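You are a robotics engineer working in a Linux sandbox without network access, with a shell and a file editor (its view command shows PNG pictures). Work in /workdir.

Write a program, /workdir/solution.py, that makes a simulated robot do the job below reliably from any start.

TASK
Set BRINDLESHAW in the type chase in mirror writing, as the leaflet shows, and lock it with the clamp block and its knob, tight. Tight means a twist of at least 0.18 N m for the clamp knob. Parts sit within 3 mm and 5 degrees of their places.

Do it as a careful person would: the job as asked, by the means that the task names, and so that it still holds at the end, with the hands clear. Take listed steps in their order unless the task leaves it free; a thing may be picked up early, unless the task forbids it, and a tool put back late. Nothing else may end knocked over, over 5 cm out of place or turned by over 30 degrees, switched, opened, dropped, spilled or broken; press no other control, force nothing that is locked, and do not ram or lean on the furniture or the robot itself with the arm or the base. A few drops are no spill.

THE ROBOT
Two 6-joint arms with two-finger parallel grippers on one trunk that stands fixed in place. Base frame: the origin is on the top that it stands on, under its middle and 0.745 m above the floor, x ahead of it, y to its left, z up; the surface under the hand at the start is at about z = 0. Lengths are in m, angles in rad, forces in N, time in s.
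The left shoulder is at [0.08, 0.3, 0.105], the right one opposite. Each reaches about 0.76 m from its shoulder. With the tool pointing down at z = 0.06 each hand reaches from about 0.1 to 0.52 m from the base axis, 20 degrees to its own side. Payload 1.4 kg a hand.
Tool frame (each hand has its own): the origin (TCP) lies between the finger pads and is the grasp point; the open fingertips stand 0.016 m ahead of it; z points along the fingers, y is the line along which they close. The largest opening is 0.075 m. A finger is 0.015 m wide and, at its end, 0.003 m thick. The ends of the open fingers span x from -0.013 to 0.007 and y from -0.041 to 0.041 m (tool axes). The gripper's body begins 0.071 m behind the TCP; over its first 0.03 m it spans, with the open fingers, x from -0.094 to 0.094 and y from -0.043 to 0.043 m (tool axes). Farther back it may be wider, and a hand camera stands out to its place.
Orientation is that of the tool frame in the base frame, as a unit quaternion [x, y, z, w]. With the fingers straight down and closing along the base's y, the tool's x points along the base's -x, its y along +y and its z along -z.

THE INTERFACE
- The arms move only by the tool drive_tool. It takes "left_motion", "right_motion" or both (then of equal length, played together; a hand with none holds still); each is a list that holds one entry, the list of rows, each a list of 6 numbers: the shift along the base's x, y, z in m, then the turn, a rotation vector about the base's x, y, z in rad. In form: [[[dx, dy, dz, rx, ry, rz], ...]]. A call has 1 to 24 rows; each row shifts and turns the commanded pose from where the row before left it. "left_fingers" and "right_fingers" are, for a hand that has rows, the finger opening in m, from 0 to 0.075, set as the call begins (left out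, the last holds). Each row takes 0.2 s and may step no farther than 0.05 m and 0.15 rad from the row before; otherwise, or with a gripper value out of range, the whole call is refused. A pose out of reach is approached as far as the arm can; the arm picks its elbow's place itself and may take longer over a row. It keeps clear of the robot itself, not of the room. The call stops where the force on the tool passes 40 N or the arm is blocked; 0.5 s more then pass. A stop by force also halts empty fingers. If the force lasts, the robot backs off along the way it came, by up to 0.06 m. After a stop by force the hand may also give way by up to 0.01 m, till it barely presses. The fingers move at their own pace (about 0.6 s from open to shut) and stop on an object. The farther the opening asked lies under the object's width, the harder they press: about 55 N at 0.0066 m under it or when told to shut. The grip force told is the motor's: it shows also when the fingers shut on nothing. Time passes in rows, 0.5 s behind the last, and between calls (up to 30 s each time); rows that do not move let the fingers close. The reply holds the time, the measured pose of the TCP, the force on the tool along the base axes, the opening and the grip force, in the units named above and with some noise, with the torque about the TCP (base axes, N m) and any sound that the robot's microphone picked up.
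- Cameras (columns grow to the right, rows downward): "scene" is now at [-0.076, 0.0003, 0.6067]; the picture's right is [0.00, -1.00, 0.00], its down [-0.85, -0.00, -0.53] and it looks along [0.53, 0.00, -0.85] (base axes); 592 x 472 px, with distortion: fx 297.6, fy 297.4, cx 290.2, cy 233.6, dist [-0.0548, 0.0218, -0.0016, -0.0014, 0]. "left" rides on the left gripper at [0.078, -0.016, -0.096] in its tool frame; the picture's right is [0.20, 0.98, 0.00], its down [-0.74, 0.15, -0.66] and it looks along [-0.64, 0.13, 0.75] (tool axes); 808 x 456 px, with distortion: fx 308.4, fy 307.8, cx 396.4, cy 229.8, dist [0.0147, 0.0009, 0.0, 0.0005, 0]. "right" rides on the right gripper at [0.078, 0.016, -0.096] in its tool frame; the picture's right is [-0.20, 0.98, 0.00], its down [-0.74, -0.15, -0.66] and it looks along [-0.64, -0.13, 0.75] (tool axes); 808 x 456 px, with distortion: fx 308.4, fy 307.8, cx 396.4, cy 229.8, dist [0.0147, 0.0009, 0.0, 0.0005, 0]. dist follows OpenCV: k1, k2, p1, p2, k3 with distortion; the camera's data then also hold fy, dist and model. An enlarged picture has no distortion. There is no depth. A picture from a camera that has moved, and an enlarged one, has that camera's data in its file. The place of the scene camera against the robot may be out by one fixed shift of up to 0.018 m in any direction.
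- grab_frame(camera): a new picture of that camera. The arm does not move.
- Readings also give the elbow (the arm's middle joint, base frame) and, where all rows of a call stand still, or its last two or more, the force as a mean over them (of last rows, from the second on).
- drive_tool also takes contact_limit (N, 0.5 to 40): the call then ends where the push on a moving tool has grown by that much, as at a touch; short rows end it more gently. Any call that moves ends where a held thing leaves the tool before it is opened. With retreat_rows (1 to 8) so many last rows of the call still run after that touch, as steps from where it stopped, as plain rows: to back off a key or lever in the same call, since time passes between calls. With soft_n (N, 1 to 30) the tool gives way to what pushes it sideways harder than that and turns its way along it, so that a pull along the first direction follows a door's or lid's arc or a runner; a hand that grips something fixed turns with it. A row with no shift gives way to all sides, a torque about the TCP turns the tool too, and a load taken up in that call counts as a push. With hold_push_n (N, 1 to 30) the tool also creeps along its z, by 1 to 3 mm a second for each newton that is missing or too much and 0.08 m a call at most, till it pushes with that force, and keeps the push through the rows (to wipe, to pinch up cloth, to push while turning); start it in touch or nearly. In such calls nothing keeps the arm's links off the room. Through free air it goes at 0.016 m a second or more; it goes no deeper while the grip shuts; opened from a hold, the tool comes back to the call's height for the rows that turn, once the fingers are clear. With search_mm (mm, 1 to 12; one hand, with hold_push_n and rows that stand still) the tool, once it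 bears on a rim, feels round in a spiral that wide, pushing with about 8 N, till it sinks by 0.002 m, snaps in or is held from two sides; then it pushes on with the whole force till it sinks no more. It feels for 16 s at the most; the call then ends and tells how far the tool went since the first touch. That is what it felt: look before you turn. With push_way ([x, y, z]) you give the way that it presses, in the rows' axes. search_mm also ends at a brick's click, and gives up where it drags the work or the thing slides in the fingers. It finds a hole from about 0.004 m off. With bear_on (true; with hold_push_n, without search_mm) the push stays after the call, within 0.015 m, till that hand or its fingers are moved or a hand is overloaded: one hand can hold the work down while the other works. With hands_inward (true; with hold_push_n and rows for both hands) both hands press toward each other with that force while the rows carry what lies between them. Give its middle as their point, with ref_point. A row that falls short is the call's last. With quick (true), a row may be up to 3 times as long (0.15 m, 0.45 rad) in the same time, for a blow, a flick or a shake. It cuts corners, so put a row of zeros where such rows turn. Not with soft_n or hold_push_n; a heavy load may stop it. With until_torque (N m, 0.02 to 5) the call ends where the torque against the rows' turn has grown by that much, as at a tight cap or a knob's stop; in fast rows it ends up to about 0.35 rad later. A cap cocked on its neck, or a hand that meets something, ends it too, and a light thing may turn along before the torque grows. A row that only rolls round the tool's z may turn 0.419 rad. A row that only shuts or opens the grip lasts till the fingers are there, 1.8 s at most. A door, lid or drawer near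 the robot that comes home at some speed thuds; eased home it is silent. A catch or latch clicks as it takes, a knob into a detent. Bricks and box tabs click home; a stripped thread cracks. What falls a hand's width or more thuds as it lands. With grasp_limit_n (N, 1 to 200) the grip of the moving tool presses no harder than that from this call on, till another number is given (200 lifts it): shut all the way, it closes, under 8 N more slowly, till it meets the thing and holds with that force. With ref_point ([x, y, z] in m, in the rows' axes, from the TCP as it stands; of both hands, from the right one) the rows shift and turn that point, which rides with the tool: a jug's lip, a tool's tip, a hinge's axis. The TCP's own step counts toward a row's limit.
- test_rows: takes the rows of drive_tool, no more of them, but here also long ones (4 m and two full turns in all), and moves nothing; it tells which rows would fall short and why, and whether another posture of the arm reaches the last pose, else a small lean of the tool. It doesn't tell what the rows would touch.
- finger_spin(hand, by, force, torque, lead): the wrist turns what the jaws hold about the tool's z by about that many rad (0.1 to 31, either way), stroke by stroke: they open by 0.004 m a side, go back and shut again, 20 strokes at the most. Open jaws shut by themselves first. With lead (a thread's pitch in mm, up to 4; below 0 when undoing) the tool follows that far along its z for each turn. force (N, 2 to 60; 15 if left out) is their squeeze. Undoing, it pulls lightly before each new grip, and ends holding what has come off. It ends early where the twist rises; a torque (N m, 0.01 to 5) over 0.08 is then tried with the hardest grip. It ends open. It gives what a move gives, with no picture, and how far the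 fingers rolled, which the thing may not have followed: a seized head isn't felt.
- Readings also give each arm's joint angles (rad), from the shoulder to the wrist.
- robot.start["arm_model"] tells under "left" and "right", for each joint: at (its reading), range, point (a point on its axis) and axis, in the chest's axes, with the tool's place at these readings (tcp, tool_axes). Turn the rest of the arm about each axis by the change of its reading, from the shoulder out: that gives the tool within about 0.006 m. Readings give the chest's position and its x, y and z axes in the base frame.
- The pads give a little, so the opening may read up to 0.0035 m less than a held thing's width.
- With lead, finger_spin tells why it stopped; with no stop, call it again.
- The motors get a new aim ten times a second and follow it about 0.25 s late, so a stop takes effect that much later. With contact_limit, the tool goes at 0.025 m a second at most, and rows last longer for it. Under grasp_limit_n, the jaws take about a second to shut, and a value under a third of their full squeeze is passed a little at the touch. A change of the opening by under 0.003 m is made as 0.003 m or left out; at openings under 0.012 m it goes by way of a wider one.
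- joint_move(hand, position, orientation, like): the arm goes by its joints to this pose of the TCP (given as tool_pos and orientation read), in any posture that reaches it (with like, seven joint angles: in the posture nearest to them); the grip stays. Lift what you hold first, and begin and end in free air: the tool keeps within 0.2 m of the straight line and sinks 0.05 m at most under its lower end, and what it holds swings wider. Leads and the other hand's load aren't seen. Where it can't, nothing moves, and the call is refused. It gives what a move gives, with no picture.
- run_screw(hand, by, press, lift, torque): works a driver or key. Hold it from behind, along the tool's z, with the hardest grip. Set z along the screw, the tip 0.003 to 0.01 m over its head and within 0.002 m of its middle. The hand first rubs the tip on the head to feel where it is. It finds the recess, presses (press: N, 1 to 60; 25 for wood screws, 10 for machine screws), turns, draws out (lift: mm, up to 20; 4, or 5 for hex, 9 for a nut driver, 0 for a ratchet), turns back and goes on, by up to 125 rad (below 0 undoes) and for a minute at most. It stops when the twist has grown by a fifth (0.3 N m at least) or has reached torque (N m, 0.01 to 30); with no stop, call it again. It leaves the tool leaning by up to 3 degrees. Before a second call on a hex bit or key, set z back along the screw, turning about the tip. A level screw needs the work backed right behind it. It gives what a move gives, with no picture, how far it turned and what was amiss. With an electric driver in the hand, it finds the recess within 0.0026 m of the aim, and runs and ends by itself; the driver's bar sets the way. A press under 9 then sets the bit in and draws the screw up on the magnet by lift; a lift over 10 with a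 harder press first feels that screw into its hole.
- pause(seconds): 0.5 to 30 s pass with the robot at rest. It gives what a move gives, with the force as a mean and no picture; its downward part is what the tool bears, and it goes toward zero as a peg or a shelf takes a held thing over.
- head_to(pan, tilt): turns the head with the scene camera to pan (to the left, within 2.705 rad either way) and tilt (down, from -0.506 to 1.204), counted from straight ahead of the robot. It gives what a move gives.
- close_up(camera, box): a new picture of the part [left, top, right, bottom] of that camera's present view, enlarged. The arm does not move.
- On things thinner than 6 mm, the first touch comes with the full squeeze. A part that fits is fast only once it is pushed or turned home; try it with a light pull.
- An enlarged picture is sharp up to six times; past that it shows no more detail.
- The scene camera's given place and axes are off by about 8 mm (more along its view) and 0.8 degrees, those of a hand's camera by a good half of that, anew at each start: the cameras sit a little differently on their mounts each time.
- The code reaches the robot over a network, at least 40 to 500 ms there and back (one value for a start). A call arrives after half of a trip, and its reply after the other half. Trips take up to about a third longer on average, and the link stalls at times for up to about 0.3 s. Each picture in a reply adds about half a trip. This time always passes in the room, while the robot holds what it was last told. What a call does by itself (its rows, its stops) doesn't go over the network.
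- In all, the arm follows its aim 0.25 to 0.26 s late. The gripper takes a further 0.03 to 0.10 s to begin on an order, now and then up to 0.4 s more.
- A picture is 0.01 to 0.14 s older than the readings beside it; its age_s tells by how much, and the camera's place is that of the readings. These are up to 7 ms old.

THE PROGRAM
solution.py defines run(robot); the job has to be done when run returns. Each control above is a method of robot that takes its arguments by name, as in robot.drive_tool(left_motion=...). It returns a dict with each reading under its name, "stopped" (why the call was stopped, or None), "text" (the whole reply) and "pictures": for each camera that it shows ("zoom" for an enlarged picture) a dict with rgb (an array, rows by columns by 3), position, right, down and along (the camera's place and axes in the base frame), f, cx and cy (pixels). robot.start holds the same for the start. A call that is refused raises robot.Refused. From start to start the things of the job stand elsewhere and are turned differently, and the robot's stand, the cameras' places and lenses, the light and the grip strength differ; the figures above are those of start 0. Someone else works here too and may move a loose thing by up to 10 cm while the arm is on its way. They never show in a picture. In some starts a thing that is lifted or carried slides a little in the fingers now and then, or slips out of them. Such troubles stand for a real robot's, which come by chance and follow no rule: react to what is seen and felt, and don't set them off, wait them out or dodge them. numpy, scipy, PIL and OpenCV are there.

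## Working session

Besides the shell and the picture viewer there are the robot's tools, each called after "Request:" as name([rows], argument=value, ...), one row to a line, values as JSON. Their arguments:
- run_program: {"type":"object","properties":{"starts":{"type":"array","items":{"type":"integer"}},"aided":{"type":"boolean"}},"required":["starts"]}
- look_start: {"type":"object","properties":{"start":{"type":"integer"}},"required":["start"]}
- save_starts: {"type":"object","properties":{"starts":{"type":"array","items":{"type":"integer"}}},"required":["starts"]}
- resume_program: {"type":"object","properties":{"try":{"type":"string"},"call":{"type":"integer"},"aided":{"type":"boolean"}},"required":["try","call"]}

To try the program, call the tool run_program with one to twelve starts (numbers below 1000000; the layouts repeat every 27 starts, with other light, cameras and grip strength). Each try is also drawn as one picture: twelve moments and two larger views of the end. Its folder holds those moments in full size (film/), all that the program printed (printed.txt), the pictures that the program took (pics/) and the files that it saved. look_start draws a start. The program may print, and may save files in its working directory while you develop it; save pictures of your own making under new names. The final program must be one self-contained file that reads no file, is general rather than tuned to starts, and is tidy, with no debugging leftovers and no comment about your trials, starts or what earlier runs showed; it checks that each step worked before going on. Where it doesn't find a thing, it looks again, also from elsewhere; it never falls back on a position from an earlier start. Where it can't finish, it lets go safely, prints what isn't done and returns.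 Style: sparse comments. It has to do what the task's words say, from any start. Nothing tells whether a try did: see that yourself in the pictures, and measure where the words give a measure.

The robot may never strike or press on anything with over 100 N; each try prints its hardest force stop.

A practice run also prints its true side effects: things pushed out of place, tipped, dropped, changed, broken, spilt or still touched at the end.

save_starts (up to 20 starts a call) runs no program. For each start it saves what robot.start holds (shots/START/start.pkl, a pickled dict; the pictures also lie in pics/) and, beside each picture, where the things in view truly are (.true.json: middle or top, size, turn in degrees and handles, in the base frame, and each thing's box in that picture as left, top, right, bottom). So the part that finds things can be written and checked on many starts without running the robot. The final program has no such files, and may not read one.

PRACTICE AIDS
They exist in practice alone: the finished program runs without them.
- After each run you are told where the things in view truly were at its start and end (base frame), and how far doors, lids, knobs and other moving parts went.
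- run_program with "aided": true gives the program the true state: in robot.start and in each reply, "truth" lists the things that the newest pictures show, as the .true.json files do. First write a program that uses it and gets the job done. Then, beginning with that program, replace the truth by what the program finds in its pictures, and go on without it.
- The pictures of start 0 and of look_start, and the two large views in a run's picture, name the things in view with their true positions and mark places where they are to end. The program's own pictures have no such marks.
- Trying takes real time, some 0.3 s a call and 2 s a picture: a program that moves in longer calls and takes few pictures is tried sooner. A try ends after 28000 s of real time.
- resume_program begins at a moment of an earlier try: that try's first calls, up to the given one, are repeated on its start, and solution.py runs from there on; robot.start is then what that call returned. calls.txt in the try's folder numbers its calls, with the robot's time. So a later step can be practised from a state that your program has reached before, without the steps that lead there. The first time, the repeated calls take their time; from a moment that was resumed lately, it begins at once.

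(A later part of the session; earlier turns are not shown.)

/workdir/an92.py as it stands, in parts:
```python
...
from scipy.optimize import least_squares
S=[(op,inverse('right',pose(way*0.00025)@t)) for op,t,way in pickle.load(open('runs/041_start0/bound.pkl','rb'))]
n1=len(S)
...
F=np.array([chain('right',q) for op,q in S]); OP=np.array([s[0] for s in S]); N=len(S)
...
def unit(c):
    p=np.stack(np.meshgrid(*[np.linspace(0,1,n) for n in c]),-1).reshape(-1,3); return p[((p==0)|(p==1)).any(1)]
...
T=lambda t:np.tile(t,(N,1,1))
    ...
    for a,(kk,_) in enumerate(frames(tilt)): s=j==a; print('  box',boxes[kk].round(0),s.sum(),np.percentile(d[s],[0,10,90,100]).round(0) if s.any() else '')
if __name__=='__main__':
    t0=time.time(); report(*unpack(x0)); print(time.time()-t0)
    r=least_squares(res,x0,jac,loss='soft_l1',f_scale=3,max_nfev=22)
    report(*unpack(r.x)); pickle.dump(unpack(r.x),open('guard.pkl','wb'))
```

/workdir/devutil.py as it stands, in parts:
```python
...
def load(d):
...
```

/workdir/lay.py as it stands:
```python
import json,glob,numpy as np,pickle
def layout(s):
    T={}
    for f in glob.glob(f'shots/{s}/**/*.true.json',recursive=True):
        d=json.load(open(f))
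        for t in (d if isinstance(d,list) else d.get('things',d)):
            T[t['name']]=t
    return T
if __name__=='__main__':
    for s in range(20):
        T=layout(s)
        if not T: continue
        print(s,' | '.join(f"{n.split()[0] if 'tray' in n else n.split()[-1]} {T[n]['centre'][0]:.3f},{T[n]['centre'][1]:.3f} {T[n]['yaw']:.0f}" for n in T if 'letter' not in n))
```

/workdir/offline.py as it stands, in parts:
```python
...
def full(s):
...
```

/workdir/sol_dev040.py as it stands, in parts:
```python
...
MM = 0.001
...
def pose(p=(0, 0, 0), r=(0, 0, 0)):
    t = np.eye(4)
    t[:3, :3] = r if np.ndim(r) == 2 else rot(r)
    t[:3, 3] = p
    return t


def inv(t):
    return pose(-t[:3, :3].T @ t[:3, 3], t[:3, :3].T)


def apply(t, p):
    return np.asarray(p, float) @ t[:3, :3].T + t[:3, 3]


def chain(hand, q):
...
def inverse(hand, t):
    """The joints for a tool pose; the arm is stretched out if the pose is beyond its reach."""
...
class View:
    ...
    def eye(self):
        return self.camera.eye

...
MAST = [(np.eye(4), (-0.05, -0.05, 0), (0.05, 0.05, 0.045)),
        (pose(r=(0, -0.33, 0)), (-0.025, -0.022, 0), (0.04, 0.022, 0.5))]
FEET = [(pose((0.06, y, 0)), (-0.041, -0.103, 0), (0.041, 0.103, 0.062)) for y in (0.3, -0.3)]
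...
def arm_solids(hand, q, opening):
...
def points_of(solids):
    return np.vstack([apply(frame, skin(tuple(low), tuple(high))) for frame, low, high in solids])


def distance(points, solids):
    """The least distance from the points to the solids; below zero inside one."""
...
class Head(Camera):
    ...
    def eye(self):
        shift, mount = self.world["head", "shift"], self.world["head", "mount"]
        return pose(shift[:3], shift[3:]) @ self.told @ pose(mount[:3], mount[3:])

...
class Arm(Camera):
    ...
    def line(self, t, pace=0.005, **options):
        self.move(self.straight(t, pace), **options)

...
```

View /workdir/v/a.png

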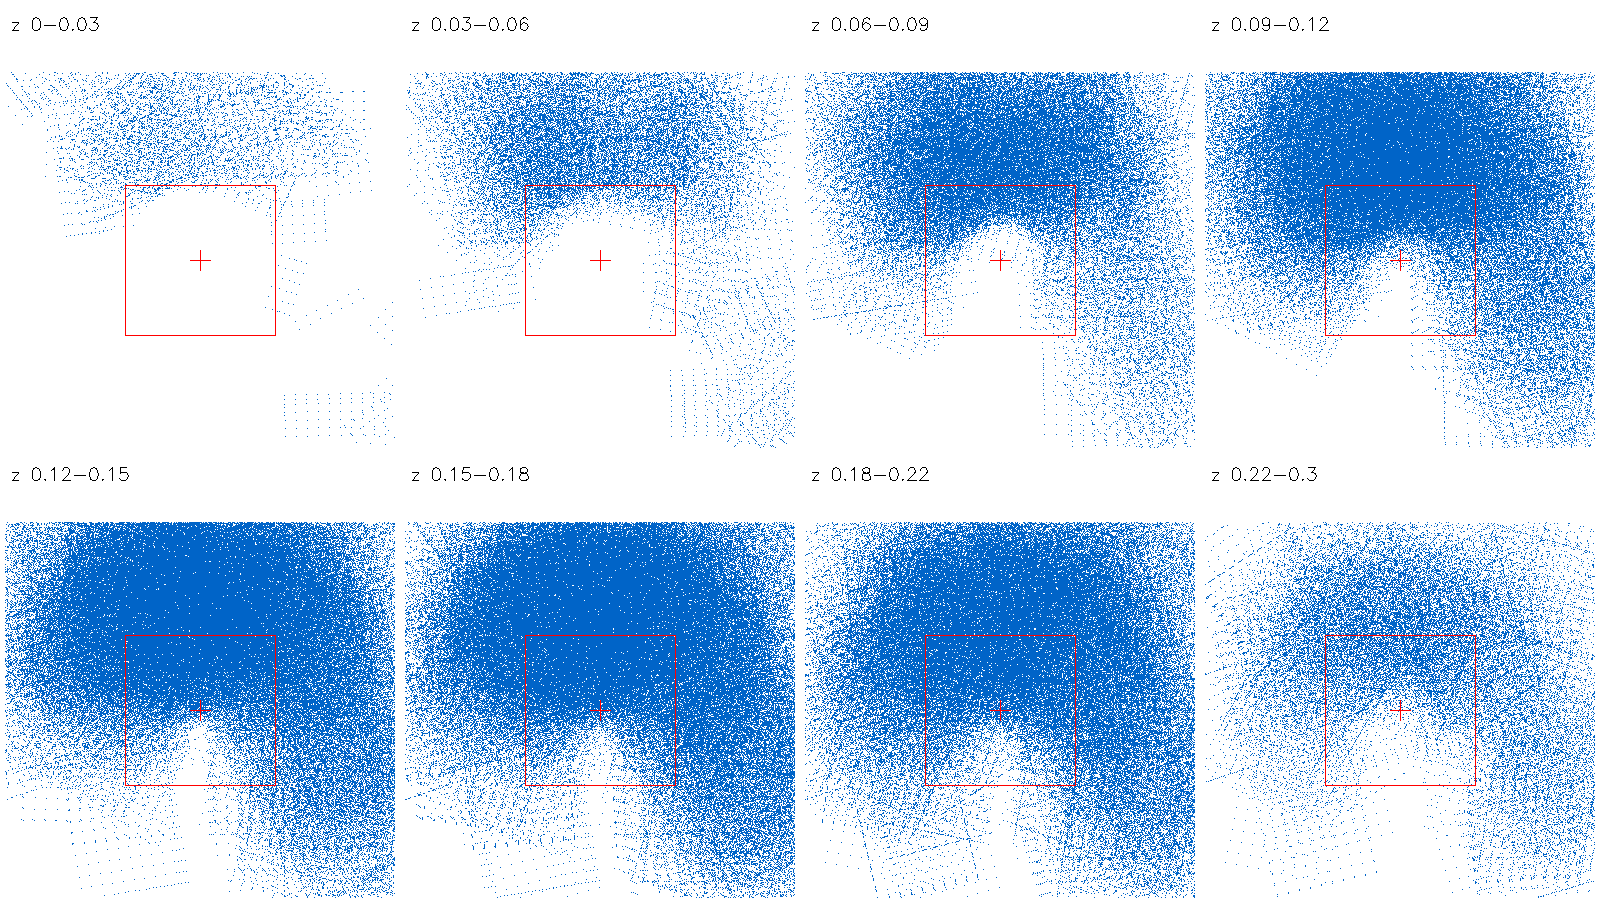

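```bash
cd /workdir && cat > an95.py <<'EOF'
from an92 import S,W,F,OP,N,unit,T
from offline import *
from scipy.optimize import least_squares
f32=np.float32
hand0=np.array([(-78,-10,34,-150,-80,0),(-94,10,45,-101,-60,0),(10,100,34,-122,-78,0),(-62,7,34,-80,-35,1),(-40,7,16,-35,-8,1),(-18,7,7,-8,16,1)],float)
CNT=[(3,3,4),(4,4,3),(4,3,3),(3,5,3),(3,4,2),(2,3,2)]
UN=[unit(c) for c in CNT]; IDX=np.concatenate([[k]*len(u) for k,u in enumerate(UN)])
R=18
boxes0=np.array([(-30,-18,-105,36,18,15),(-12,-12,0,12,12,170),(-20,-86,0,20,86,42),(-32,-32,0,32,32,22),(5,-3,0,15,3,300)],float)
MU=unit((2,2,16))
def sd(p,lo,hi):
    o=np.maximum(lo-p,p-hi); return np.sqrt((np.maximum(o,0)**2).sum(2))+np.minimum(np.maximum(np.maximum(o[...,0],o[...,1]),o[...,2]),0)
FR=[(0,F[:,0]),(1,F[:,1]),(2,T(pose((0.06,-0.3,0)))),(2,T(pose((0.06,0.3,0)))),(3,T(np.eye(4)))]
M=[(k,(np.linalg.inv(fr)@F[:,6]).astype(f32)) for k,fr in FR]; FI=np.linalg.inv(F[:,6])
def model(hand,boxes,tilt,detail=False):
    P=[]
    for b,u in zip(hand,UN):
        y=b[2]*MM+OP/2*b[5]
        P.append(np.stack([np.broadcast_to((b[0]+u[:,0]*(b[1]-b[0]))*MM,(N,len(u))),(2*u[:,1]-1)*y[:,None],np.broadcast_to((b[3]+u[:,2]*(b[4]-b[3]))*MM,(N,len(u)))],-1))
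    P=np.concatenate(P,1).astype(f32); D=[]
    for k,m in M:
        d=sd(P@m[:,:3,:3].transpose(0,2,1)+m[:,None,:3,3],(boxes[k,:3]*MM).astype(f32),(boxes[k,3:]*MM).astype(f32))
        D.append(np.stack([d[:,IDX==a].min(1) for a in range(len(hand))],1))
    mp=apply(pose(r=(0,tilt,0)),(boxes[4,:3]+MU*(boxes[4,3:]-boxes[4,:3]))*MM)
    p=(mp@FI[:,:3,:3].transpose(0,2,1)+FI[:,None,:3,3]).astype(f32); row=[]
    for b in hand:
        y=b[2]*MM+OP/2*b[5]; one=np.ones(N)
        row.append(sd(p,np.stack([b[0]*MM*one,-y,b[3]*MM*one],1)[:,None].astype(f32),np.stack([b[1]*MM*one,y,b[4]*MM*one],1)[:,None].astype(f32)).min(1))
    D.append(np.stack(row,1)); D=np.stack(D,1).reshape(N,-1)*1e3-R
    if detail: k=D.argmin(1); return D.min(1),k//len(hand),k%len(hand)
    return D.min(1).astype(float)
freeb=[(0,3),(0,4),(0,5),(1,3),(1,4),(2,3),(2,4),(2,5),(3,3),(3,4),(3,5),(4,0),(4,3),(4,4)]
freeh=[]
def unpack(x):
    hand=hand0.copy(); boxes=boxes0.copy()
    for (k,j),v in zip(freeh,x): hand[k,j]=v
    for (k,j),v in zip(freeb,x[len(freeh):]):
        boxes[k,j]=v
        if j==4 or (j==3 and k in (1,2,3)): boxes[k,j]=abs(v); boxes[k,j-3]=-abs(v)
    return hand,boxes,x[-1]/100
def res(x):
    d=model(*unpack(x)); return np.r_[d*W*np.where(d>0,1.7,1),(x-x0)*0.25]
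def jac(x):
    r=res(x); return np.column_stack([(res(x+0.3*e)-r)/0.3 for e in np.eye(len(x))])
def report(hand,boxes,tilt):
    d,j,k=model(hand,boxes,tilt,True)
    print(np.percentile(d,[0,1,5,25,50,75,95,99,100]).round(1),tilt)
    for a,b in enumerate(hand): s=k==a; print('  hand',b.round(0),s.sum(),np.percentile(d[s],[0,10,90,100]).round(0) if s.any() else '')
    for a,kk in enumerate((0,1,2,2,3,4)): s=j==a; print('  box',boxes[kk].round(0),s.sum(),np.percentile(d[s],[0,10,90,100]).round(0) if s.any() else '')
if __name__=='__main__':
    x0=np.r_[[boxes0[k] for k in freeb],-33]
    r=least_squares(res,x0,jac,loss='soft_l1',f_scale=3,max_nfev=12); report(*unpack(r.x))
    freeh=[(k,j) for k in range(6) for j in range(5) if (k,j) not in ((4,4),(4,3),(2,0),(0,4),(5,3))]
    x0=np.r_[[hand0[k] for k in freeh],r.x]
    r=least_squares(res,x0,jac,loss='soft_l1',f_scale=3,max_nfev=20); report(*unpack(r.x))
    pickle.dump(unpack(r.x),open('guard.pkl','wb'))
EOF
time python3 an95.py; python3 - <<'EOF'
import pickle,glob
n=0
with open('/workdir/runs/041_start0/log.pkl','rb') as f:
    seen=set()
    while len(seen)<2:
        k,name,args,r=pickle.load(f)
        if name=='test_rows':
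            key='(row' in r['text']
            if key not in seen: seen.add(key); print(list(r.keys())[:8], r['text'][:500])
EOF
grep -h STOPPED runs/040_start1[2-5]*/notes.txt | cut -d' ' -f3-22 | sed 's/[0-9.-]\+/N/g' | sort | uniq -c
```

```text
[-29.4 -24.  -15.8  -5.9  -2.1   1.5   7.8  22.5  33.7] -0.42427378403081656
  hand [ -78.  -10.   34. -150.  -80.    0.] 0 
  hand [ -94.   10.   45. -101.  -60.    0.] 143 [-16.  -3.  11.  34.]
  hand [  10.  100.   34. -122.  -78.    0.] 485 [-29. -18.   5.  22.]
  hand [-62.   7.  34. -80. -35.   1.] 607 [-20.  -9.   4.  31.]
  hand [-40.   7.  16. -35.  -8.   1.] 147 [-12.  -6.   3.   7.]
  hand [-18.   7.   7.  -8.  16.   1.] 170 [-19.  -6.   5.   7.]
  box [ -30.  -14. -105.   38.   14.    9.] 748 [-29.  -9.   4.  15.]
  box [-10.  -0.   0.  10.   0. 170.] 141 [-18. -14.   3.  14.]
  box [-19. -87.   0.  19.  87.  45.] 183 [-20.  -7.   4.   7.]
  box [-19. -87.   0.  19.  87.  45.] 32 [-9. -7.  5.  7.]
  box [-20. -27.   0.  20.  27.  38.] 19 [-6. -4.  3. 22.]
  box [ -5.  -9.   0.  37.   9. 300.] 429 [-29. -14.   9.  34.]
[-30.  -24.4 -14.6  -4.8  -1.4   1.2   6.5  22.4  32. ] -0.464827970385047
  hand [ -78.  -10.   34. -150.  -80.    0.] 0 
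  hand [-105.    6.   55. -145.  -55.    0.] 266 [-25.  -9.   6.  32.]
  hand [  10.  101.   36. -117.  -79.    0.] 477 [-30. -16.   5.  23.]
  hand [-70.   9.  35. -74. -46.   1.] 317 [-17.  -6.   3.  30.]
  hand [-39.  14.  19. -35.  -8.   1.] 272 [-10.  -5.   3.   7.]
  hand [-25.  11.  14.  -8.  15.   1.] 220 [-21.  -6.   3.   9.]
  box [ -30.  -12. -105.   36.   12.   10.] 731 [-30.  -8.   3.  13.]
  box [ -9.  -0.   0.   9.   0. 170.] 148 [-18. -14.   4.  13.]
  box [-15. -82.   0.  15.  82.  47.] 193 [-17.  -6.   3.   9.]
  box [-15. -82.   0.  15.  82.  47.] 32 [-7. -5.  3.  7.]
  box [-15. -21.   0.  15.  21.  40.] 35 [-5. -3.  1. 23.]
  box [-64.  -5.   0.  36.   5. 300.] 413 [-25. -10.   6.  32.]
['stopped', 'text', 'right hand would fall short', 'truth', 'pictures'] right hand would fall short: row 20, 21, 22, 23, 24 (row 20: the arm would meet the robot's body; short by 0.005 m and 0.0 rad; no clear posture reaches the last pose from here)
['stopped', 'text', 'every row is in reach', 'truth', 'pictures'] every row is in reach
      1 stopped in row N (right hand): the held thing left the tool; the commanded pose is now the measured one
      2 stopped in row N (right hand): the torque grew by the amount asked; the commanded pose is now the measured
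real	1m22.280s
user	1m20.802s
sys	0m3.931s
```

```bash
cd /workdir && cat > an96.py <<'EOF'
from an95 import *
hand,boxes,tilt=pickle.load(open('guard.pkl','rb'))
d,j,k=model(hand,boxes,tilt,True)
for n in np.argsort(-d)[:70:2]:
    op,q=S[n]; own=arm_solids('right',q,op); t=own[6][0]
    print(n,round(d[n]),j[n],k[n],op,t[:3,3].round(3),q.round(2),[round(distance(points_of([s]),MAST)*1e3) for s in own[2:]])
EOF
python3 an96.py
```

```text
627 32 5 1 0.033 [-0.064 -0.119  0.077] [ 1.97 -0.24  2.23  1.15  1.57  1.79] [279, 230, 61, 52, 52, 42, 65, 36, 50, 45]
111 29 5 3 0.045 [ 0.019 -0.113  0.063] [ 1.99 -0.22  2.27  1.09  1.57 -1.09] [276, 222, 57, 47, 53, 41, 68, 31, 34, 33]
209 26 5 1 0.022 [ 0.043 -0.092  0.052] [ 1.86 -0.22  2.31  1.05  1.57 -1.55] [275, 215, 54, 51, 48, 33, 56, 34, 20, 23]
836 25 5 3 0.055 [ 0.03  -0.116  0.099] [ 2.06 -0.19  2.14  1.28  1.71 -1.  ] [268, 221, 49, 44, 53, 42, 76, 28, 48, 47]
328 24 5 1 0.022 [ 0.026 -0.102  0.108] [ 1.95 -0.23  2.09  1.28  1.57 -1.2 ] [278, 234, 61, 49, 47, 35, 72, 35, 53, 58]
166 24 5 3 0.045 [ 0.034 -0.091  0.105] [ 1.85 -0.21  2.09  1.32  2.02  1.69] [274, 226, 57, 50, 45, 31, 43, 18, 35, 43]
154 23 5 1 0.045 [-0.087 -0.11   0.075] [ 2.09 -0.21  2.2   0.98  1.13 -1.2 ] [270, 221, 53, 28, 44, 34, 37, 25, 47, 55]
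339 23 5 1 0.022 [-0.002 -0.097  0.084] [ 2.04 -0.22  2.18  1.18  1.52 -1.51] [275, 229, 58, 44, 46, 29, 40, 30, 47, 36]
82 22 5 3 0.045 [-0.027 -0.105  0.104] [ 2.07 -0.22  2.08  1.26  1.41 -1.43] [273, 235, 61, 42, 48, 33, 42, 23, 42, 50]
32 21 5 3 0.045 [ 0.072 -0.069  0.094] [ 1.84 -0.24  2.2   1.15  1.76 -1.7 ] [278, 225, 58, 48, 43, 33, 70, 20, 30, 30]
664 20 5 1 0.033 [ 0.057 -0.084  0.077] [ 1.79 -0.21  2.2   1.15  1.57 -1.52] [272, 215, 54, 45, 41, 28, 73, 23, 37, 22]
306 15 5 1 0.022 [-0.051 -0.154  0.086] [ 2.06 -0.22  2.17  1.18  1.57  0.75] [273, 227, 55, 42, 48, 30, 133, 61, 78, 87]
625 14 5 3 0.033 [-0.008 -0.08   0.09 ] [ 2.05 -0.22  2.16  1.2   1.57 -1.9 ] [274, 229, 57, 43, 42, 20, 11, 18, 30, 30]
452 13 0 2 0.075 [-0.036 -0.181  0.067] [ 2.67 -0.45  2.43  1.04  1.86 -0.38] [279, 259, 157, 152, 146, 129, 152, 98, 93, 85]
1084 13 1 2 0.053 [ 0.156 -0.241  0.078] [ 0.73 -0.48  2.37  1.24  1.57 -0.46] [260, 262, 243, 224, 186, 162, 229, 149, 165, 182]
978 12 1 2 0.053 [ 0.114 -0.393  0.074] [-0.84 -0.52  2.41  1.24  1.57 -0.5 ] [135, 160, 286, 339, 342, 317, 296, 300, 311, 317]
1309 11 0 2 0.025 [ 0.189 -0.407  0.058] [-0.44 -0.72  2.59  0.84  1.68 -0.57] [142, 159, 238, 295, 330, 315, 316, 317, 344, 361]
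515 11 5 1 0.075 [ 0.113 -0.037  0.056] [ 1.46  0.17  1.92  1.08  1.54 -0.71] [194, 146, 96, 72, 46, 22, 101, 10, 22, 15]
290 10 5 1 0.022 [-0.006 -0.11   0.1  ] [ 1.96 -0.27  2.14  1.16  1.44 -0.88] [284, 244, 71, 48, 37, 21, 75, 29, 51, 56]
500 10 5 1 0.075 [-0.09  -0.14   0.104] [ 2.11 -0.19  2.09  1.14  1.47  0.76] [265, 223, 50, 28, 37, 20, 124, 53, 79, 89]
997 10 1 2 0.053 [ 0.159 -0.228  0.072] [ 0.78 -0.42  2.37  1.2   1.57 -0.43] [258, 258, 235, 216, 177, 153, 218, 139, 155, 172]
967 9 0 2 0.053 [ 0.119 -0.154  0.054] [ 1.45 -0.75  2.61  0.88  1.68 -0.57] [341, 323, 174, 128, 117, 95, 172, 91, 90, 101]
1018 9 0 2 0.053 [ 0.131 -0.171  0.062] [ 1.11 -0.29  2.32  1.11  1.57 -0.14] [255, 236, 174, 156, 128, 105, 160, 81, 92, 108]
970 9 0 2 0.053 [ 0.22  -0.252  0.013] [ 0.22 -0.17  2.43  0.84  1.48 -0.07] [243, 260, 288, 251, 248, 225, 220, 209, 223, 230]
1467 8 1 2 0.075 [ 0.184 -0.37   0.068] [-0.47 -0.31  2.31  1.14  1.57 -0.13] [194, 213, 317, 343, 346, 319, 279, 298, 306, 310]
1257 8 0 2 0.025 [ 0.232 -0.316  0.072] [ 0.13 -0.67  2.51  0.88  1.69 -0.45] [237, 246, 257, 261, 283, 271, 282, 270, 289, 302]
1003 8 0 2 0.053 [ 0.207 -0.295  0.018] [ 0.45 -0.34  2.57  0.86  1.82 -0.47] [246, 254, 260, 215, 227, 215, 248, 202, 232, 253]
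478 8 0 1 0.075 [ 0.221 -0.315  0.081] [ 0.5  -0.38  2.4   1.34  1.87 -1.86] [248, 256, 264, 245, 231, 212, 317, 242, 265, 291]
686 8 0 2 0.033 [ 0.005 -0.212  0.031] [ 2.58 -0.18  2.48  1.12  1.72 -0.49] [245, 196, 118, 122, 133, 116, 142, 108, 127, 137]
1354 7 0 2 0.075 [ 0.125 -0.449  0.027] [-1.14 -0.18  2.39  0.93  1.57 -0.08] [242, 262, 374, 396, 411, 386, 306, 383, 385, 387]
983 7 0 2 0.053 [ 0.243 -0.261  0.024] [ 0.04 -0.3   2.49  0.74  1.36 -0.04] [231, 243, 286, 272, 274, 249, 219, 236, 248, 255]
1435 7 0 2 0.075 [ 0.182 -0.337  0.072] [-0.03 -0.71  2.49  1.1   1.64 -0.54] [221, 228, 249, 272, 286, 272, 287, 244, 262, 272]
1145 7 0 2 0.025 [ 0.079 -0.118  0.042] [ 1.46 -0.37  2.44  0.83  1.57  0.03] [281, 240, 119, 83, 66, 46, 115, 47, 32, 46]
481 7 5 2 0.075 [0.132 0.083 0.019] [1.39 0.43 1.71 0.77 1.76 0.67] [147, 120, 117, 83, 89, 65, 5, 68, 68, 76]
1440 7 0 2 0.075 [ 0.095 -0.121  0.087] [ 1.02 -0.49  2.38  0.96  1.11 -0.28] [277, 266, 196, 179, 136, 115, 163, 81, 82, 65]
```

```bash
cd /workdir && cat > an97.py <<'EOF'
from offline import *
import cv2
S=[(op,inverse('right',t)) for op,t,way in pickle.load(open('runs/041_start0/bound.pkl','rb'))]
def dense(l,h):
    sides=[np.linspace(a,b,int((b-a)/0.008)+2) for a,b in zip(l,h)]
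    p=np.stack(np.meshgrid(*sides),-1).reshape(-1,3); return p[((p==l)|(p==h)).any(1)]
P=[];Q=[]
for op,q in S:
    own=arm_solids('right',q,op)
    if distance(points_of(own[3:]),MAST)<0.06:
        P.append(np.vstack([apply(f,dense(l,h)) for f,l,h in own[3:7]]))
        hand=min(distance(points_of(own[6:]),MAST),distance(points_of(own[6:]),own[:3]+FEET))
        if hand>0.012: Q.append((hand*1e3,*q,*chain('right',q)[3][:3,3]*1e3,*chain('right',q)[4][:3,3]*1e3))
Q=np.array(Q); print(Q[np.argsort(Q[:,8])][::2].round(2))
P=np.vstack(P); print(P.shape)
im=np.full((900,1600,3),255,np.uint8)
for i,z0 in enumerate(np.arange(0.18,0.42,0.03)[:8]):
    z1=z0+0.03
    o=np.array([200+400*(i%4),260+450*(i//4)]); s=(P[:,2]>z0)&(P[:,2]<z1)&(np.abs(P[:,1])<0.13)&(np.abs(P[:,0])<0.125)
    uv=(o+np.column_stack([-P[s,1],-P[s,0]])*1500).astype(int); im[uv[:,1],uv[:,0]]=(200,100,0)
    cv2.drawMarker(im,tuple(map(int,o)),(0,0,255)); cv2.rectangle(im,tuple(map(int,o-75)),tuple(map(int,o+75)),(0,0,255)); cv2.putText(im,f'z {z0:.2f}',tuple(map(int,o+(-190,-230))),0,0.6,(0,0,0))
cv2.imwrite('v/a.png',im)
EOF
python3 an97.py
```

```text
[[  24.65    2.09   -0.21    2.2     0.98    1.13   -1.2   -45.64 -113.83  316.72  -51.55 -103.41  243.79]
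 [  32.4     2.05   -0.23    2.13    1.24    1.57    1.94  -37.66 -112.55  339.01  -37.66 -112.55  265.11]
 [  29.76    2.06   -0.21    2.17    1.18    1.57    0.75  -40.02 -111.55  326.07  -40.02 -111.55  252.17]
 [  19.24    1.95   -0.22    2.34    1.      1.6     1.13  -15.96 -111.39  284.84  -16.29 -110.58  210.95]
 [  12.21    2.02   -0.22    2.2     1.16    1.57   -1.94  -32.24 -110.7   320.31  -32.24 -110.7   246.41]
 [  30.95    1.99   -0.22    2.27    1.09    1.57   -1.09  -24.65 -110.37  303.29  -24.65 -110.37  229.39]
 [  27.63    2.06   -0.19    2.14    1.28    1.71   -1.01  -43.54 -105.52  329.63  -40.5  -111.23  256.01]
 [  16.21    1.93   -0.23    2.21    1.16    1.57   -1.84  -13.99 -104.74  319.18  -13.99 -104.74  245.28]
 [  27.91    1.91   -0.23    2.19    1.19    1.57   -1.61   -9.43 -102.59  325.77   -9.43 -102.59  251.87]
 [  17.27    2.1    -0.16    2.09    1.21    1.58   -0.91  -54.44 -102.14  334.39  -54.22 -102.51  260.49]
 [  12.81    2.09   -0.16    2.1     1.19    1.57    1.41  -52.91 -101.11  331.25  -52.91 -101.11  257.35]
 [  20.07    1.84   -0.24    2.2     1.15    1.76   -1.7     4.36 -100.08  323.61    3.88  -98.33  249.73]
 [  19.37    1.78   -0.2     2.35    0.99    1.57   -1.47   18.27  -98.98  279.36   18.27  -98.98  205.46]
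 [  16.88    1.9    -0.2     2.17    1.25    1.22   -1.99   -9.95  -95.84  325.33   -8.17 -101.03  251.64]
 [  29.1     2.01   -0.09    2.33    0.99    1.23    1.32  -37.19  -95.74  262.63  -34.44 -101.51  189.01]
 [  17.5     1.85   -0.21    2.09    1.32    2.02    1.69   -0.01  -92.62  347.43    1.04  -96.26  273.63]
 [  19.4     1.87   -0.18    2.23    1.23    1.03   -1.85   -4.81  -91.26  303.17   -1.6  -101.6   230.07]
 [  16.24    1.83   -0.2     2.11    1.29    1.66   -1.05    5.18  -89.16  340.6     6.13  -92.78  266.8 ]
 [  12.92    1.59   -0.07    2.23    0.9     1.67   -0.62   54.22  -61.17  280.04   54.09  -56.01  206.32]
 [  13.31    1.48   -0.01    2.17    0.97    1.57   -0.47   81.98  -46.35  282.01   82.03  -45.81  208.11]
 [  13.33    1.58   -0.01    1.97    1.02    1.73   -0.82   57.19  -33.04  331.25   57.06  -21.47  258.27]
 [  13.44    1.49    0.14    2.09    0.92    1.57   -1.84   84.47  -13.88  265.31   84.47  -13.88  191.41]
 [  14.87    1.42    0.21    1.96    1.15    1.43   -0.87  106.07    7.94  275.66  104.23   -4.4   202.83]
 [  12.46    1.45    0.25    1.99    1.05    1.59   -0.99   97.8    12.32  255.97   96.47    1.28  182.91]
 [  12.97    1.53    0.3     1.79    1.21    1.7    -0.68   74.09   40.69  287.73   73.6    28.83  214.79]
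 [  13.09    1.56    0.43    1.71    1.      1.57   -1.88   62.18   69.46  263.29   62.18   69.46  189.39]]
(1938200, 3)
```

View /workdir/v/a.png

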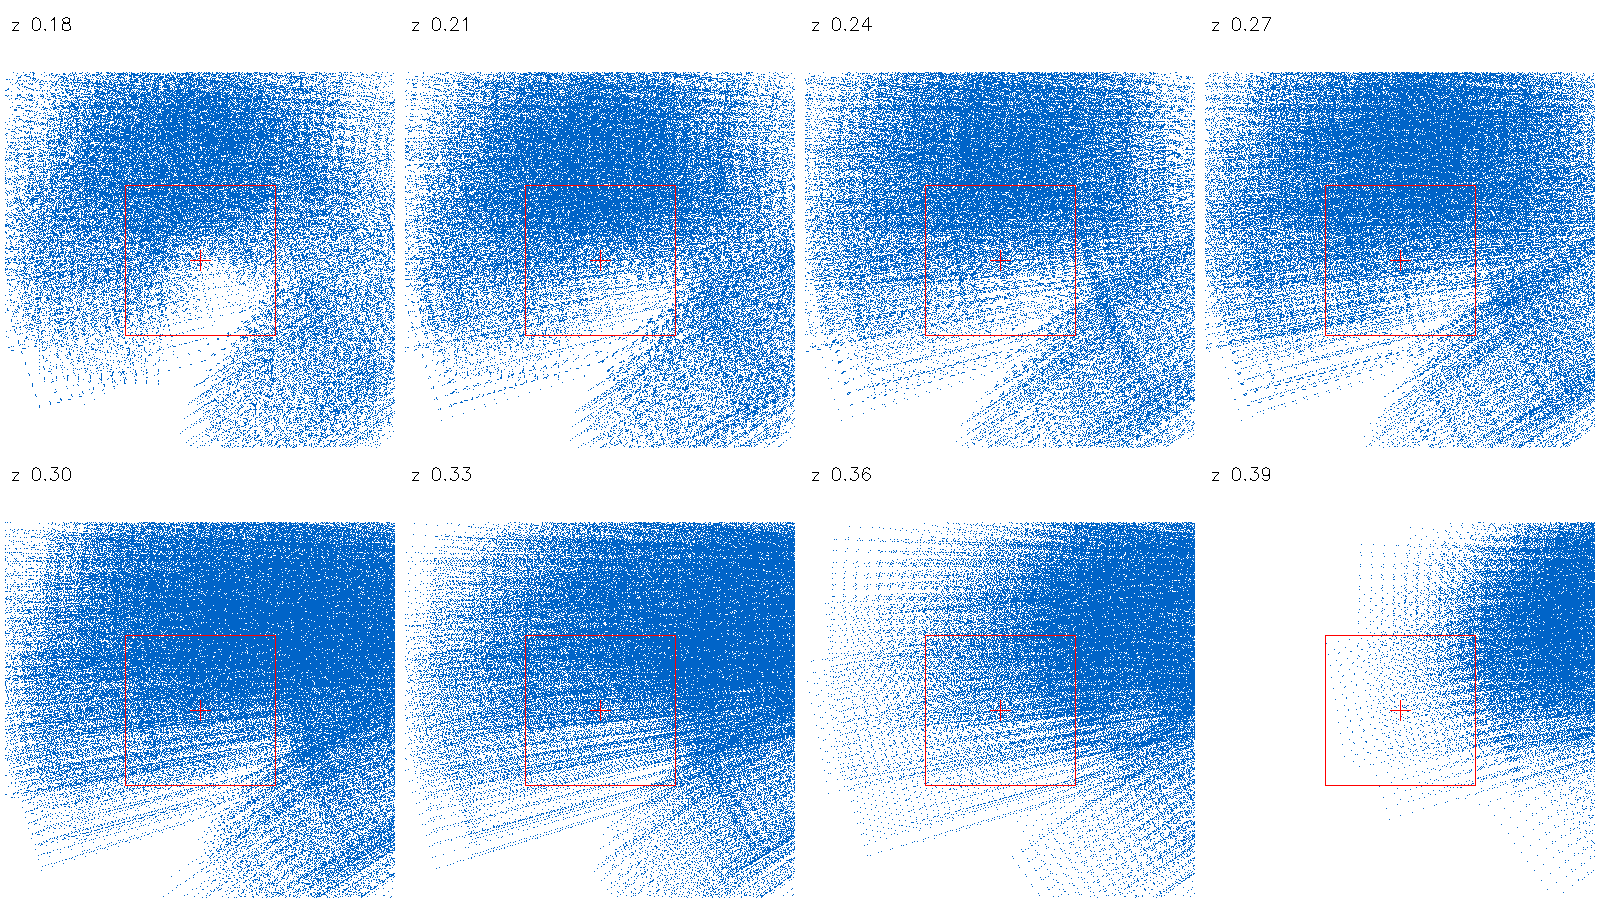

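```bash
cd /workdir && cat > an98.py <<'EOF'
from offline import *
import cv2
S=[(op,inverse('right',t),t,way) for op,t,way in pickle.load(open('runs/041_start0/bound.pkl','rb'))]
im=np.full((800,1600,3),255,np.uint8)
for op,q,t,way in S:
    own=arm_solids('right',q,op)
    if distance(points_of(own[3:]),MAST)<0.07:
        hand=min(distance(points_of(own[6:]),MAST),distance(points_of(own[6:]),own[:3]+FEET))*1e3
        c=(0,0,255) if hand>14 else (0,160,255) if hand>5 else (0,160,0)
        for o,p in (((400,500),chain('right',q)[3][:3,3]),((1200,500),t[:3,3])):
            a=(int(o[0]-p[1]*2000),int(o[1]-p[0]*2000)); cv2.circle(im,a,3,c,-1); cv2.drawMarker(im,o,(0,0,0))
            if hand>14: cv2.line(im,a,(int(a[0]-way[1]*20),int(a[1]-way[0]*20)),c)
cv2.imwrite('v/a.png',im)
EOF
python3 an98.py
```

```text
(no output)
```

View /workdir/v/a.png

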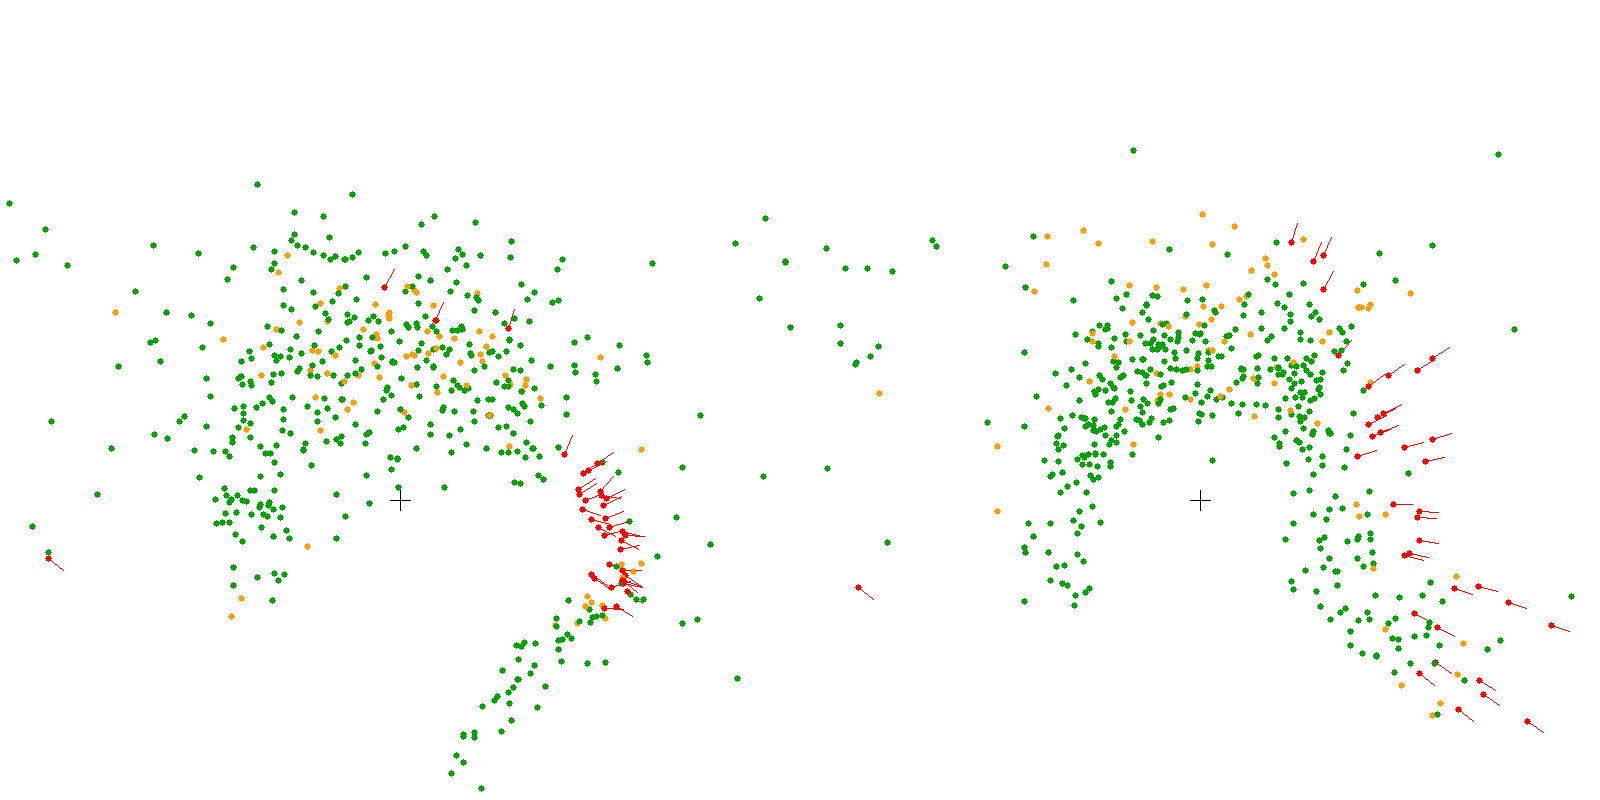

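```bash
cd /workdir && cat > an99.py <<'EOF'
from offline import *
from scipy.optimize import least_squares
S=[(op,inverse('right',pose(way*0.00025)@t)) for op,t,way in pickle.load(open('runs/041_start0/bound.pkl','rb'))]
n1=len(S); S+=[(op,q) for op,t,q in pickle.load(open('bound.pkl','rb'))]
W=np.array([1.0]*n1+[0.6]*(len(S)-n1))
F=np.array([chain('right',q) for op,q in S]); OP=np.array([s[0] for s in S]); N=len(S); f32=np.float32
def unit(c):
    p=np.stack(np.meshgrid(*[np.linspace(0,1,n) for n in c]),-1).reshape(-1,3); return p[((p==0)|(p==1)).any(1)]
T=lambda t:np.tile(t,(N,1,1))
hand0=np.array([(-78,-10,34,-150,-80,0),(-94,10,45,-101,-60,0),(10,100,34,-122,-78,0),(-62,7,34,-80,-35,1),(-40,7,16,-35,-8,1),(-18,7,7,-8,16,1),(-75,50,30,40,100,0),(-92,-28,38,100,275,0)],float)
FRM=[6]*6+[3,2]
CNT=[(3,3,4),(4,4,3),(4,3,3),(3,5,3),(3,4,2),(2,3,2)]
UN=[unit(c) for c in CNT]; IDX=np.concatenate([[k]*len(u) for k,u in enumerate(UN)])
R=14
boxes0=np.array([(-30,-18,-105,40,18,15),(-14,-8,0,14,8,170),(-22,-90,0,22,90,48),(-32,-32,0,32,32,25),(5,-3,0,22,3,450)],float)
MU=unit((2,2,20))
def sd(p,lo,hi):
    o=np.maximum(lo-p,p-hi); return np.sqrt((np.maximum(o,0)**2).sum(2))+np.minimum(np.maximum(np.maximum(o[...,0],o[...,1]),o[...,2]),0)
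FR=[(0,F[:,0]),(1,F[:,1]),(2,T(pose((0.06,-0.3,0)))),(2,T(pose((0.06,0.3,0)))),(3,T(np.eye(4)))]
M=[(k,(np.linalg.inv(fr)@F[:,6]).astype(f32)) for k,fr in FR]; FI=np.linalg.inv(F).astype(f32)
def model(hand,boxes,tilt,detail=False):
    P=[]
    for b,u in zip(hand,UN):
        y=b[2]*MM+OP/2*b[5]
        P.append(np.stack([np.broadcast_to((b[0]+u[:,0]*(b[1]-b[0]))*MM,(N,len(u))),(2*u[:,1]-1)*y[:,None],np.broadcast_to((b[3]+u[:,2]*(b[4]-b[3]))*MM,(N,len(u)))],-1))
    P=np.concatenate(P,1).astype(f32); D=[]
    for k,m in M:
        d=sd(P@m[:,:3,:3].transpose(0,2,1)+m[:,None,:3,3],(boxes[k,:3]*MM).astype(f32),(boxes[k,3:]*MM).astype(f32))
        D.append(np.stack([d[:,IDX==a].min(1) if a<6 else np.ones(N) for a in range(len(hand))],1))
    mp=apply(pose(r=(0,tilt,0)),(boxes[4,:3]+MU*(boxes[4,3:]-boxes[4,:3]))*MM).astype(f32)
    p={f:mp@FI[:,f,:3,:3].transpose(0,2,1)+FI[:,f,None,:3,3] for f in set(FRM)}; row=[]
    for b,f in zip(hand,FRM):
        y=b[2]*MM+OP/2*b[5]; one=np.ones(N)
        row.append(sd(p[f],np.stack([b[0]*MM*one,-y,b[3]*MM*one],1)[:,None].astype(f32),np.stack([b[1]*MM*one,y,b[4]*MM*one],1)[:,None].astype(f32)).min(1))
    D.append(np.stack(row,1)); D=np.stack(D,1).reshape(N,-1)*1e3-R
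    if detail: k=D.argmin(1); return D.min(1),k//len(hand),k%len(hand)
    return D.min(1).astype(float)
freeb=[(0,3),(0,4),(0,5),(1,3),(1,4),(2,3),(2,4),(2,5),(3,3),(3,4),(3,5),(4,0),(4,3),(4,4)]
def unpack(x):
    hand=hand0.copy(); boxes=boxes0.copy()
    for (k,j),v in zip(freeh,x): hand[k,j]=v
    for (k,j),v in zip(freeb,x[len(freeh):]):
        boxes[k,j]=v
        if j==4 or (j==3 and k in (1,2,3)): boxes[k,j]=abs(v); boxes[k,j-3]=-abs(v)
    return hand,boxes,x[-1]/100
def res(x):
    d=model(*unpack(x)); return np.r_[d*W*np.where(d>0,1.7,1),(x-x0)*0.25]
def jac(x):
    r=res(x); return np.column_stack([(res(x+0.3*e)-r)/0.3 for e in np.eye(len(x))])
def report(hand,boxes,tilt):
    d,j,k=model(hand,boxes,tilt,True)
    print(np.percentile(d,[0,1,5,25,50,75,95,99,100]).round(1),tilt)
    for a,b in enumerate(hand): s=k==a; print('  hand',b.round(0),s.sum(),np.percentile(d[s],[0,10,90,100]).round(0) if s.any() else '')
    for a,kk in enumerate((0,1,2,2,3,4)): s=j==a; print('  box',boxes[kk].round(0),s.sum(),np.percentile(d[s],[0,10,90,100]).round(0) if s.any() else '')
if __name__=='__main__':
    freeh=[(k,j) for k in range(8) for j in range(5) if (k,j) not in ((4,4),(4,3),(2,0),(0,4),(5,3),(7,3))]
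    x0=np.r_[[hand0[k] for k in freeh],[boxes0[k] for k in freeb],-33]
    r=least_squares(res,x0,jac,loss='soft_l1',f_scale=3,max_nfev=30); report(*unpack(r.x))
    pickle.dump(unpack(r.x),open('guard.pkl','wb'))
EOF
time python3 an99.py
```

```text
[-27.2 -21.9 -11.3  -4.   -1.4   1.    4.7   8.8  16.1] -0.4114663256249704
  hand [ -94.    1.   27. -158.  -80.    0.] 4 [-6. -4.  1.  1.]
  hand [-96.   4.  42. -93. -67.   0.] 156 [-10.  -5.   3.   8.]
  hand [  10.   92.   32. -108.  -84.    0.] 486 [-27. -14.   5.  14.]
  hand [-87.   5.  26. -75. -49.   1.] 451 [-18.  -5.   3.  10.]
  hand [-40.   9.  11. -35.  -8.   1.] 313 [-17.  -5.   3.  13.]
  hand [-5.  3.  8. -8. 12.  1.] 189 [-10.  -6.   3.   8.]
  hand [-93.  36.  22.  53. 100.   0.] 64 [-7. -3.  1.  4.]
  hand [-86. -10.  33. 100. 266.   0.] 22 [-7. -6.  2. 16.]
  box [ -30.  -14. -105.   49.   14.   19.] 768 [-27.  -8.   3.  12.]
  box [-25.  -0.   0.  25.   0. 170.] 138 [-14. -11.   4.  13.]
  box [-24. -92.   0.  24.  92.  53.] 209 [-15.  -7.   3.   8.]
  box [-24. -92.   0.  24.  92.  53.] 33 [-11.  -6.   3.   4.]
  box [-28. -31.   0.  28.  31.  43.] 66 [-9. -5.  2.  8.]
  box [ 42.  -4.   0.  48.   4. 450.] 471 [-24.  -6.   2.  16.]
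real	2m55.474s
user	2m49.938s
sys	0m7.486s
```

```bash
cd /workdir && cat > an100.py <<'EOF'
import an99 as A
from an99 import *
A.hand0=np.array([(-78,-10,34,-150,-80,0),(-94,10,45,-101,-60,0),(10,96,34,-114,-80,0),(-88,7,29,-79,-46,1),(-44,9,16,-46,-8,1),(-18,7,7,-8,16,1),(-95,50,28,45,100,0),(-92,-28,38,100,275,0)],float)
A.boxes0=np.array([(-30,-14,-105,49,14,19),(-25,-2,0,25,2,170),(-24,-92,0,24,92,53),(-28,-31,0,28,31,43),(30,-4,0,46,4,450)],float)
A.R=10
A.freeh=[(6,0),(3,0),(3,2),(3,4),(2,1),(2,3)]
A.x0=np.r_[[A.hand0[k] for k in A.freeh],[A.boxes0[k] for k in freeb],-40]
report(*unpack(A.x0))
r=least_squares(res,A.x0,jac,loss='soft_l1',f_scale=3,max_nfev=15); report(*unpack(r.x))
d,j,k=model(*unpack(r.x),True)
for a in range(6):
    print(a,[ (b,int(((j==a)&(k==b)).sum()),*np.percentile(d[(j==a)&(k==b)],[5,50,95]).round().astype(int).tolist()) for b in range(8) if ((j==a)&(k==b)).sum()>8])
EOF
time python3 an100.py
```

```text
[-24.5 -20.5 -10.7  -3.9  -0.9   1.9   6.2  10.5  20.9] -0.4
  hand [ -78.  -10.   34. -150.  -80.    0.] 2 [-7. -7. -4. -4.]
  hand [ -94.   10.   45. -101.  -60.    0.] 187 [-14.  -5.   4.  12.]
  hand [  10.   96.   34. -114.  -80.    0.] 470 [-24. -12.   7.  13.]
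  hand [-88.   7.  29. -79. -46.   1.] 438 [-19.  -5.   4.  11.]
  hand [-44.   9.  16. -46.  -8.   1.] 320 [-12.  -5.   4.   9.]
  hand [-18.   7.   7.  -8.  16.   1.] 164 [-21.  -5.   5.   8.]
  hand [-95.  50.  28.  45. 100.   0.] 83 [-14. -11.   2.   5.]
  hand [-92. -28.  38. 100. 275.   0.] 21 [-11. -11.  -1.  21.]
  box [ -30.  -14. -105.   49.   14.   19.] 771 [-24.  -8.   4.  13.]
  box [-25.  -2.   0.  25.   2. 170.] 135 [-12. -10.   5.  13.]
  box [-24. -92.   0.  24.  92.  53.] 209 [-14.  -6.   5.   8.]
  box [-24. -92.   0.  24.  92.  53.] 33 [-10.  -7.   6.   7.]
  box [-28. -31.   0.  28.  31.  43.] 64 [-7. -4.  3.  5.]
  box [ 30.  -4.   0.  46.   4. 450.] 473 [-24.  -8.   4.  21.]
[-25.9 -21.4 -10.8  -4.2  -1.4   1.    5.    9.3  21.4] -0.419422739223938
  hand [ -78.  -10.   34. -150.  -80.    0.] 2 [-8. -7. -6. -5.]
  hand [ -94.   10.   45. -101.  -60.    0.] 178 [-15.  -7.   3.   8.]
  hand [  10.   96.   34. -109.  -80.    0.] 468 [-26. -13.   5.  19.]
  hand [-92.   7.  28. -79. -47.   1.] 408 [-19.  -5.   3.  10.]
  hand [-44.   9.  16. -46.  -8.   1.] 350 [-11.  -6.   2.  10.]
  hand [-18.   7.   7.  -8.  16.   1.] 180 [-19.  -6.   4.  12.]
  hand [-95.  50.  28.  45. 100.   0.] 73 [-10.  -5.   1.   4.]
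  hand [-92. -28.  38. 100. 275.   0.] 26 [-10.  -9.   4.  21.]
  box [ -30.  -16. -105.   49.   16.   20.] 763 [-26.  -9.   4.  12.]
  box [-23.  -3.   0.  23.   3. 170.] 128 [-12. -10.   4.  14.]
  box [-26. -93.   0.  26.  93.  53.] 224 [-16.  -7.   3.  12.]
  box [-26. -93.   0.  26.  93.  53.] 33 [-11.  -8.   4.   7.]
  box [-28. -32.   0.  28.  32.  44.] 62 [-8. -4.  2. 13.]
  box [ 49.  -6.   0.  49.   6. 450.] 475 [-22.  -7.   3.  21.]
0 [(1, 121, -8, -2, 4), (2, 261, -22, -3, 8), (3, 237, -6, -1, 4), (4, 131, -6, -1, 3), (5, 12, -7, -1, 4)]
1 [(2, 128, -12, -2, 9)]
2 [(3, 18, -5, -2, 3), (4, 117, -10, -2, 4), (5, 78, -7, -1, 6)]
3 [(4, 12, -11, -3, 5), (5, 17, -6, 1, 5)]
4 [(4, 25, -6, 0, 2), (5, 34, -5, -1, 3)]
5 [(1, 51, -7, -1, 3), (2, 72, -16, -3, 7), (3, 148, -7, -1, 4), (4, 65, -5, 0, 3), (5, 39, -9, -3, 4), (6, 73, -7, -1, 2), (7, 26, -9, -1, 6)]
real	0m32.926s
user	0m32.660s
sys	0m1.511s
```

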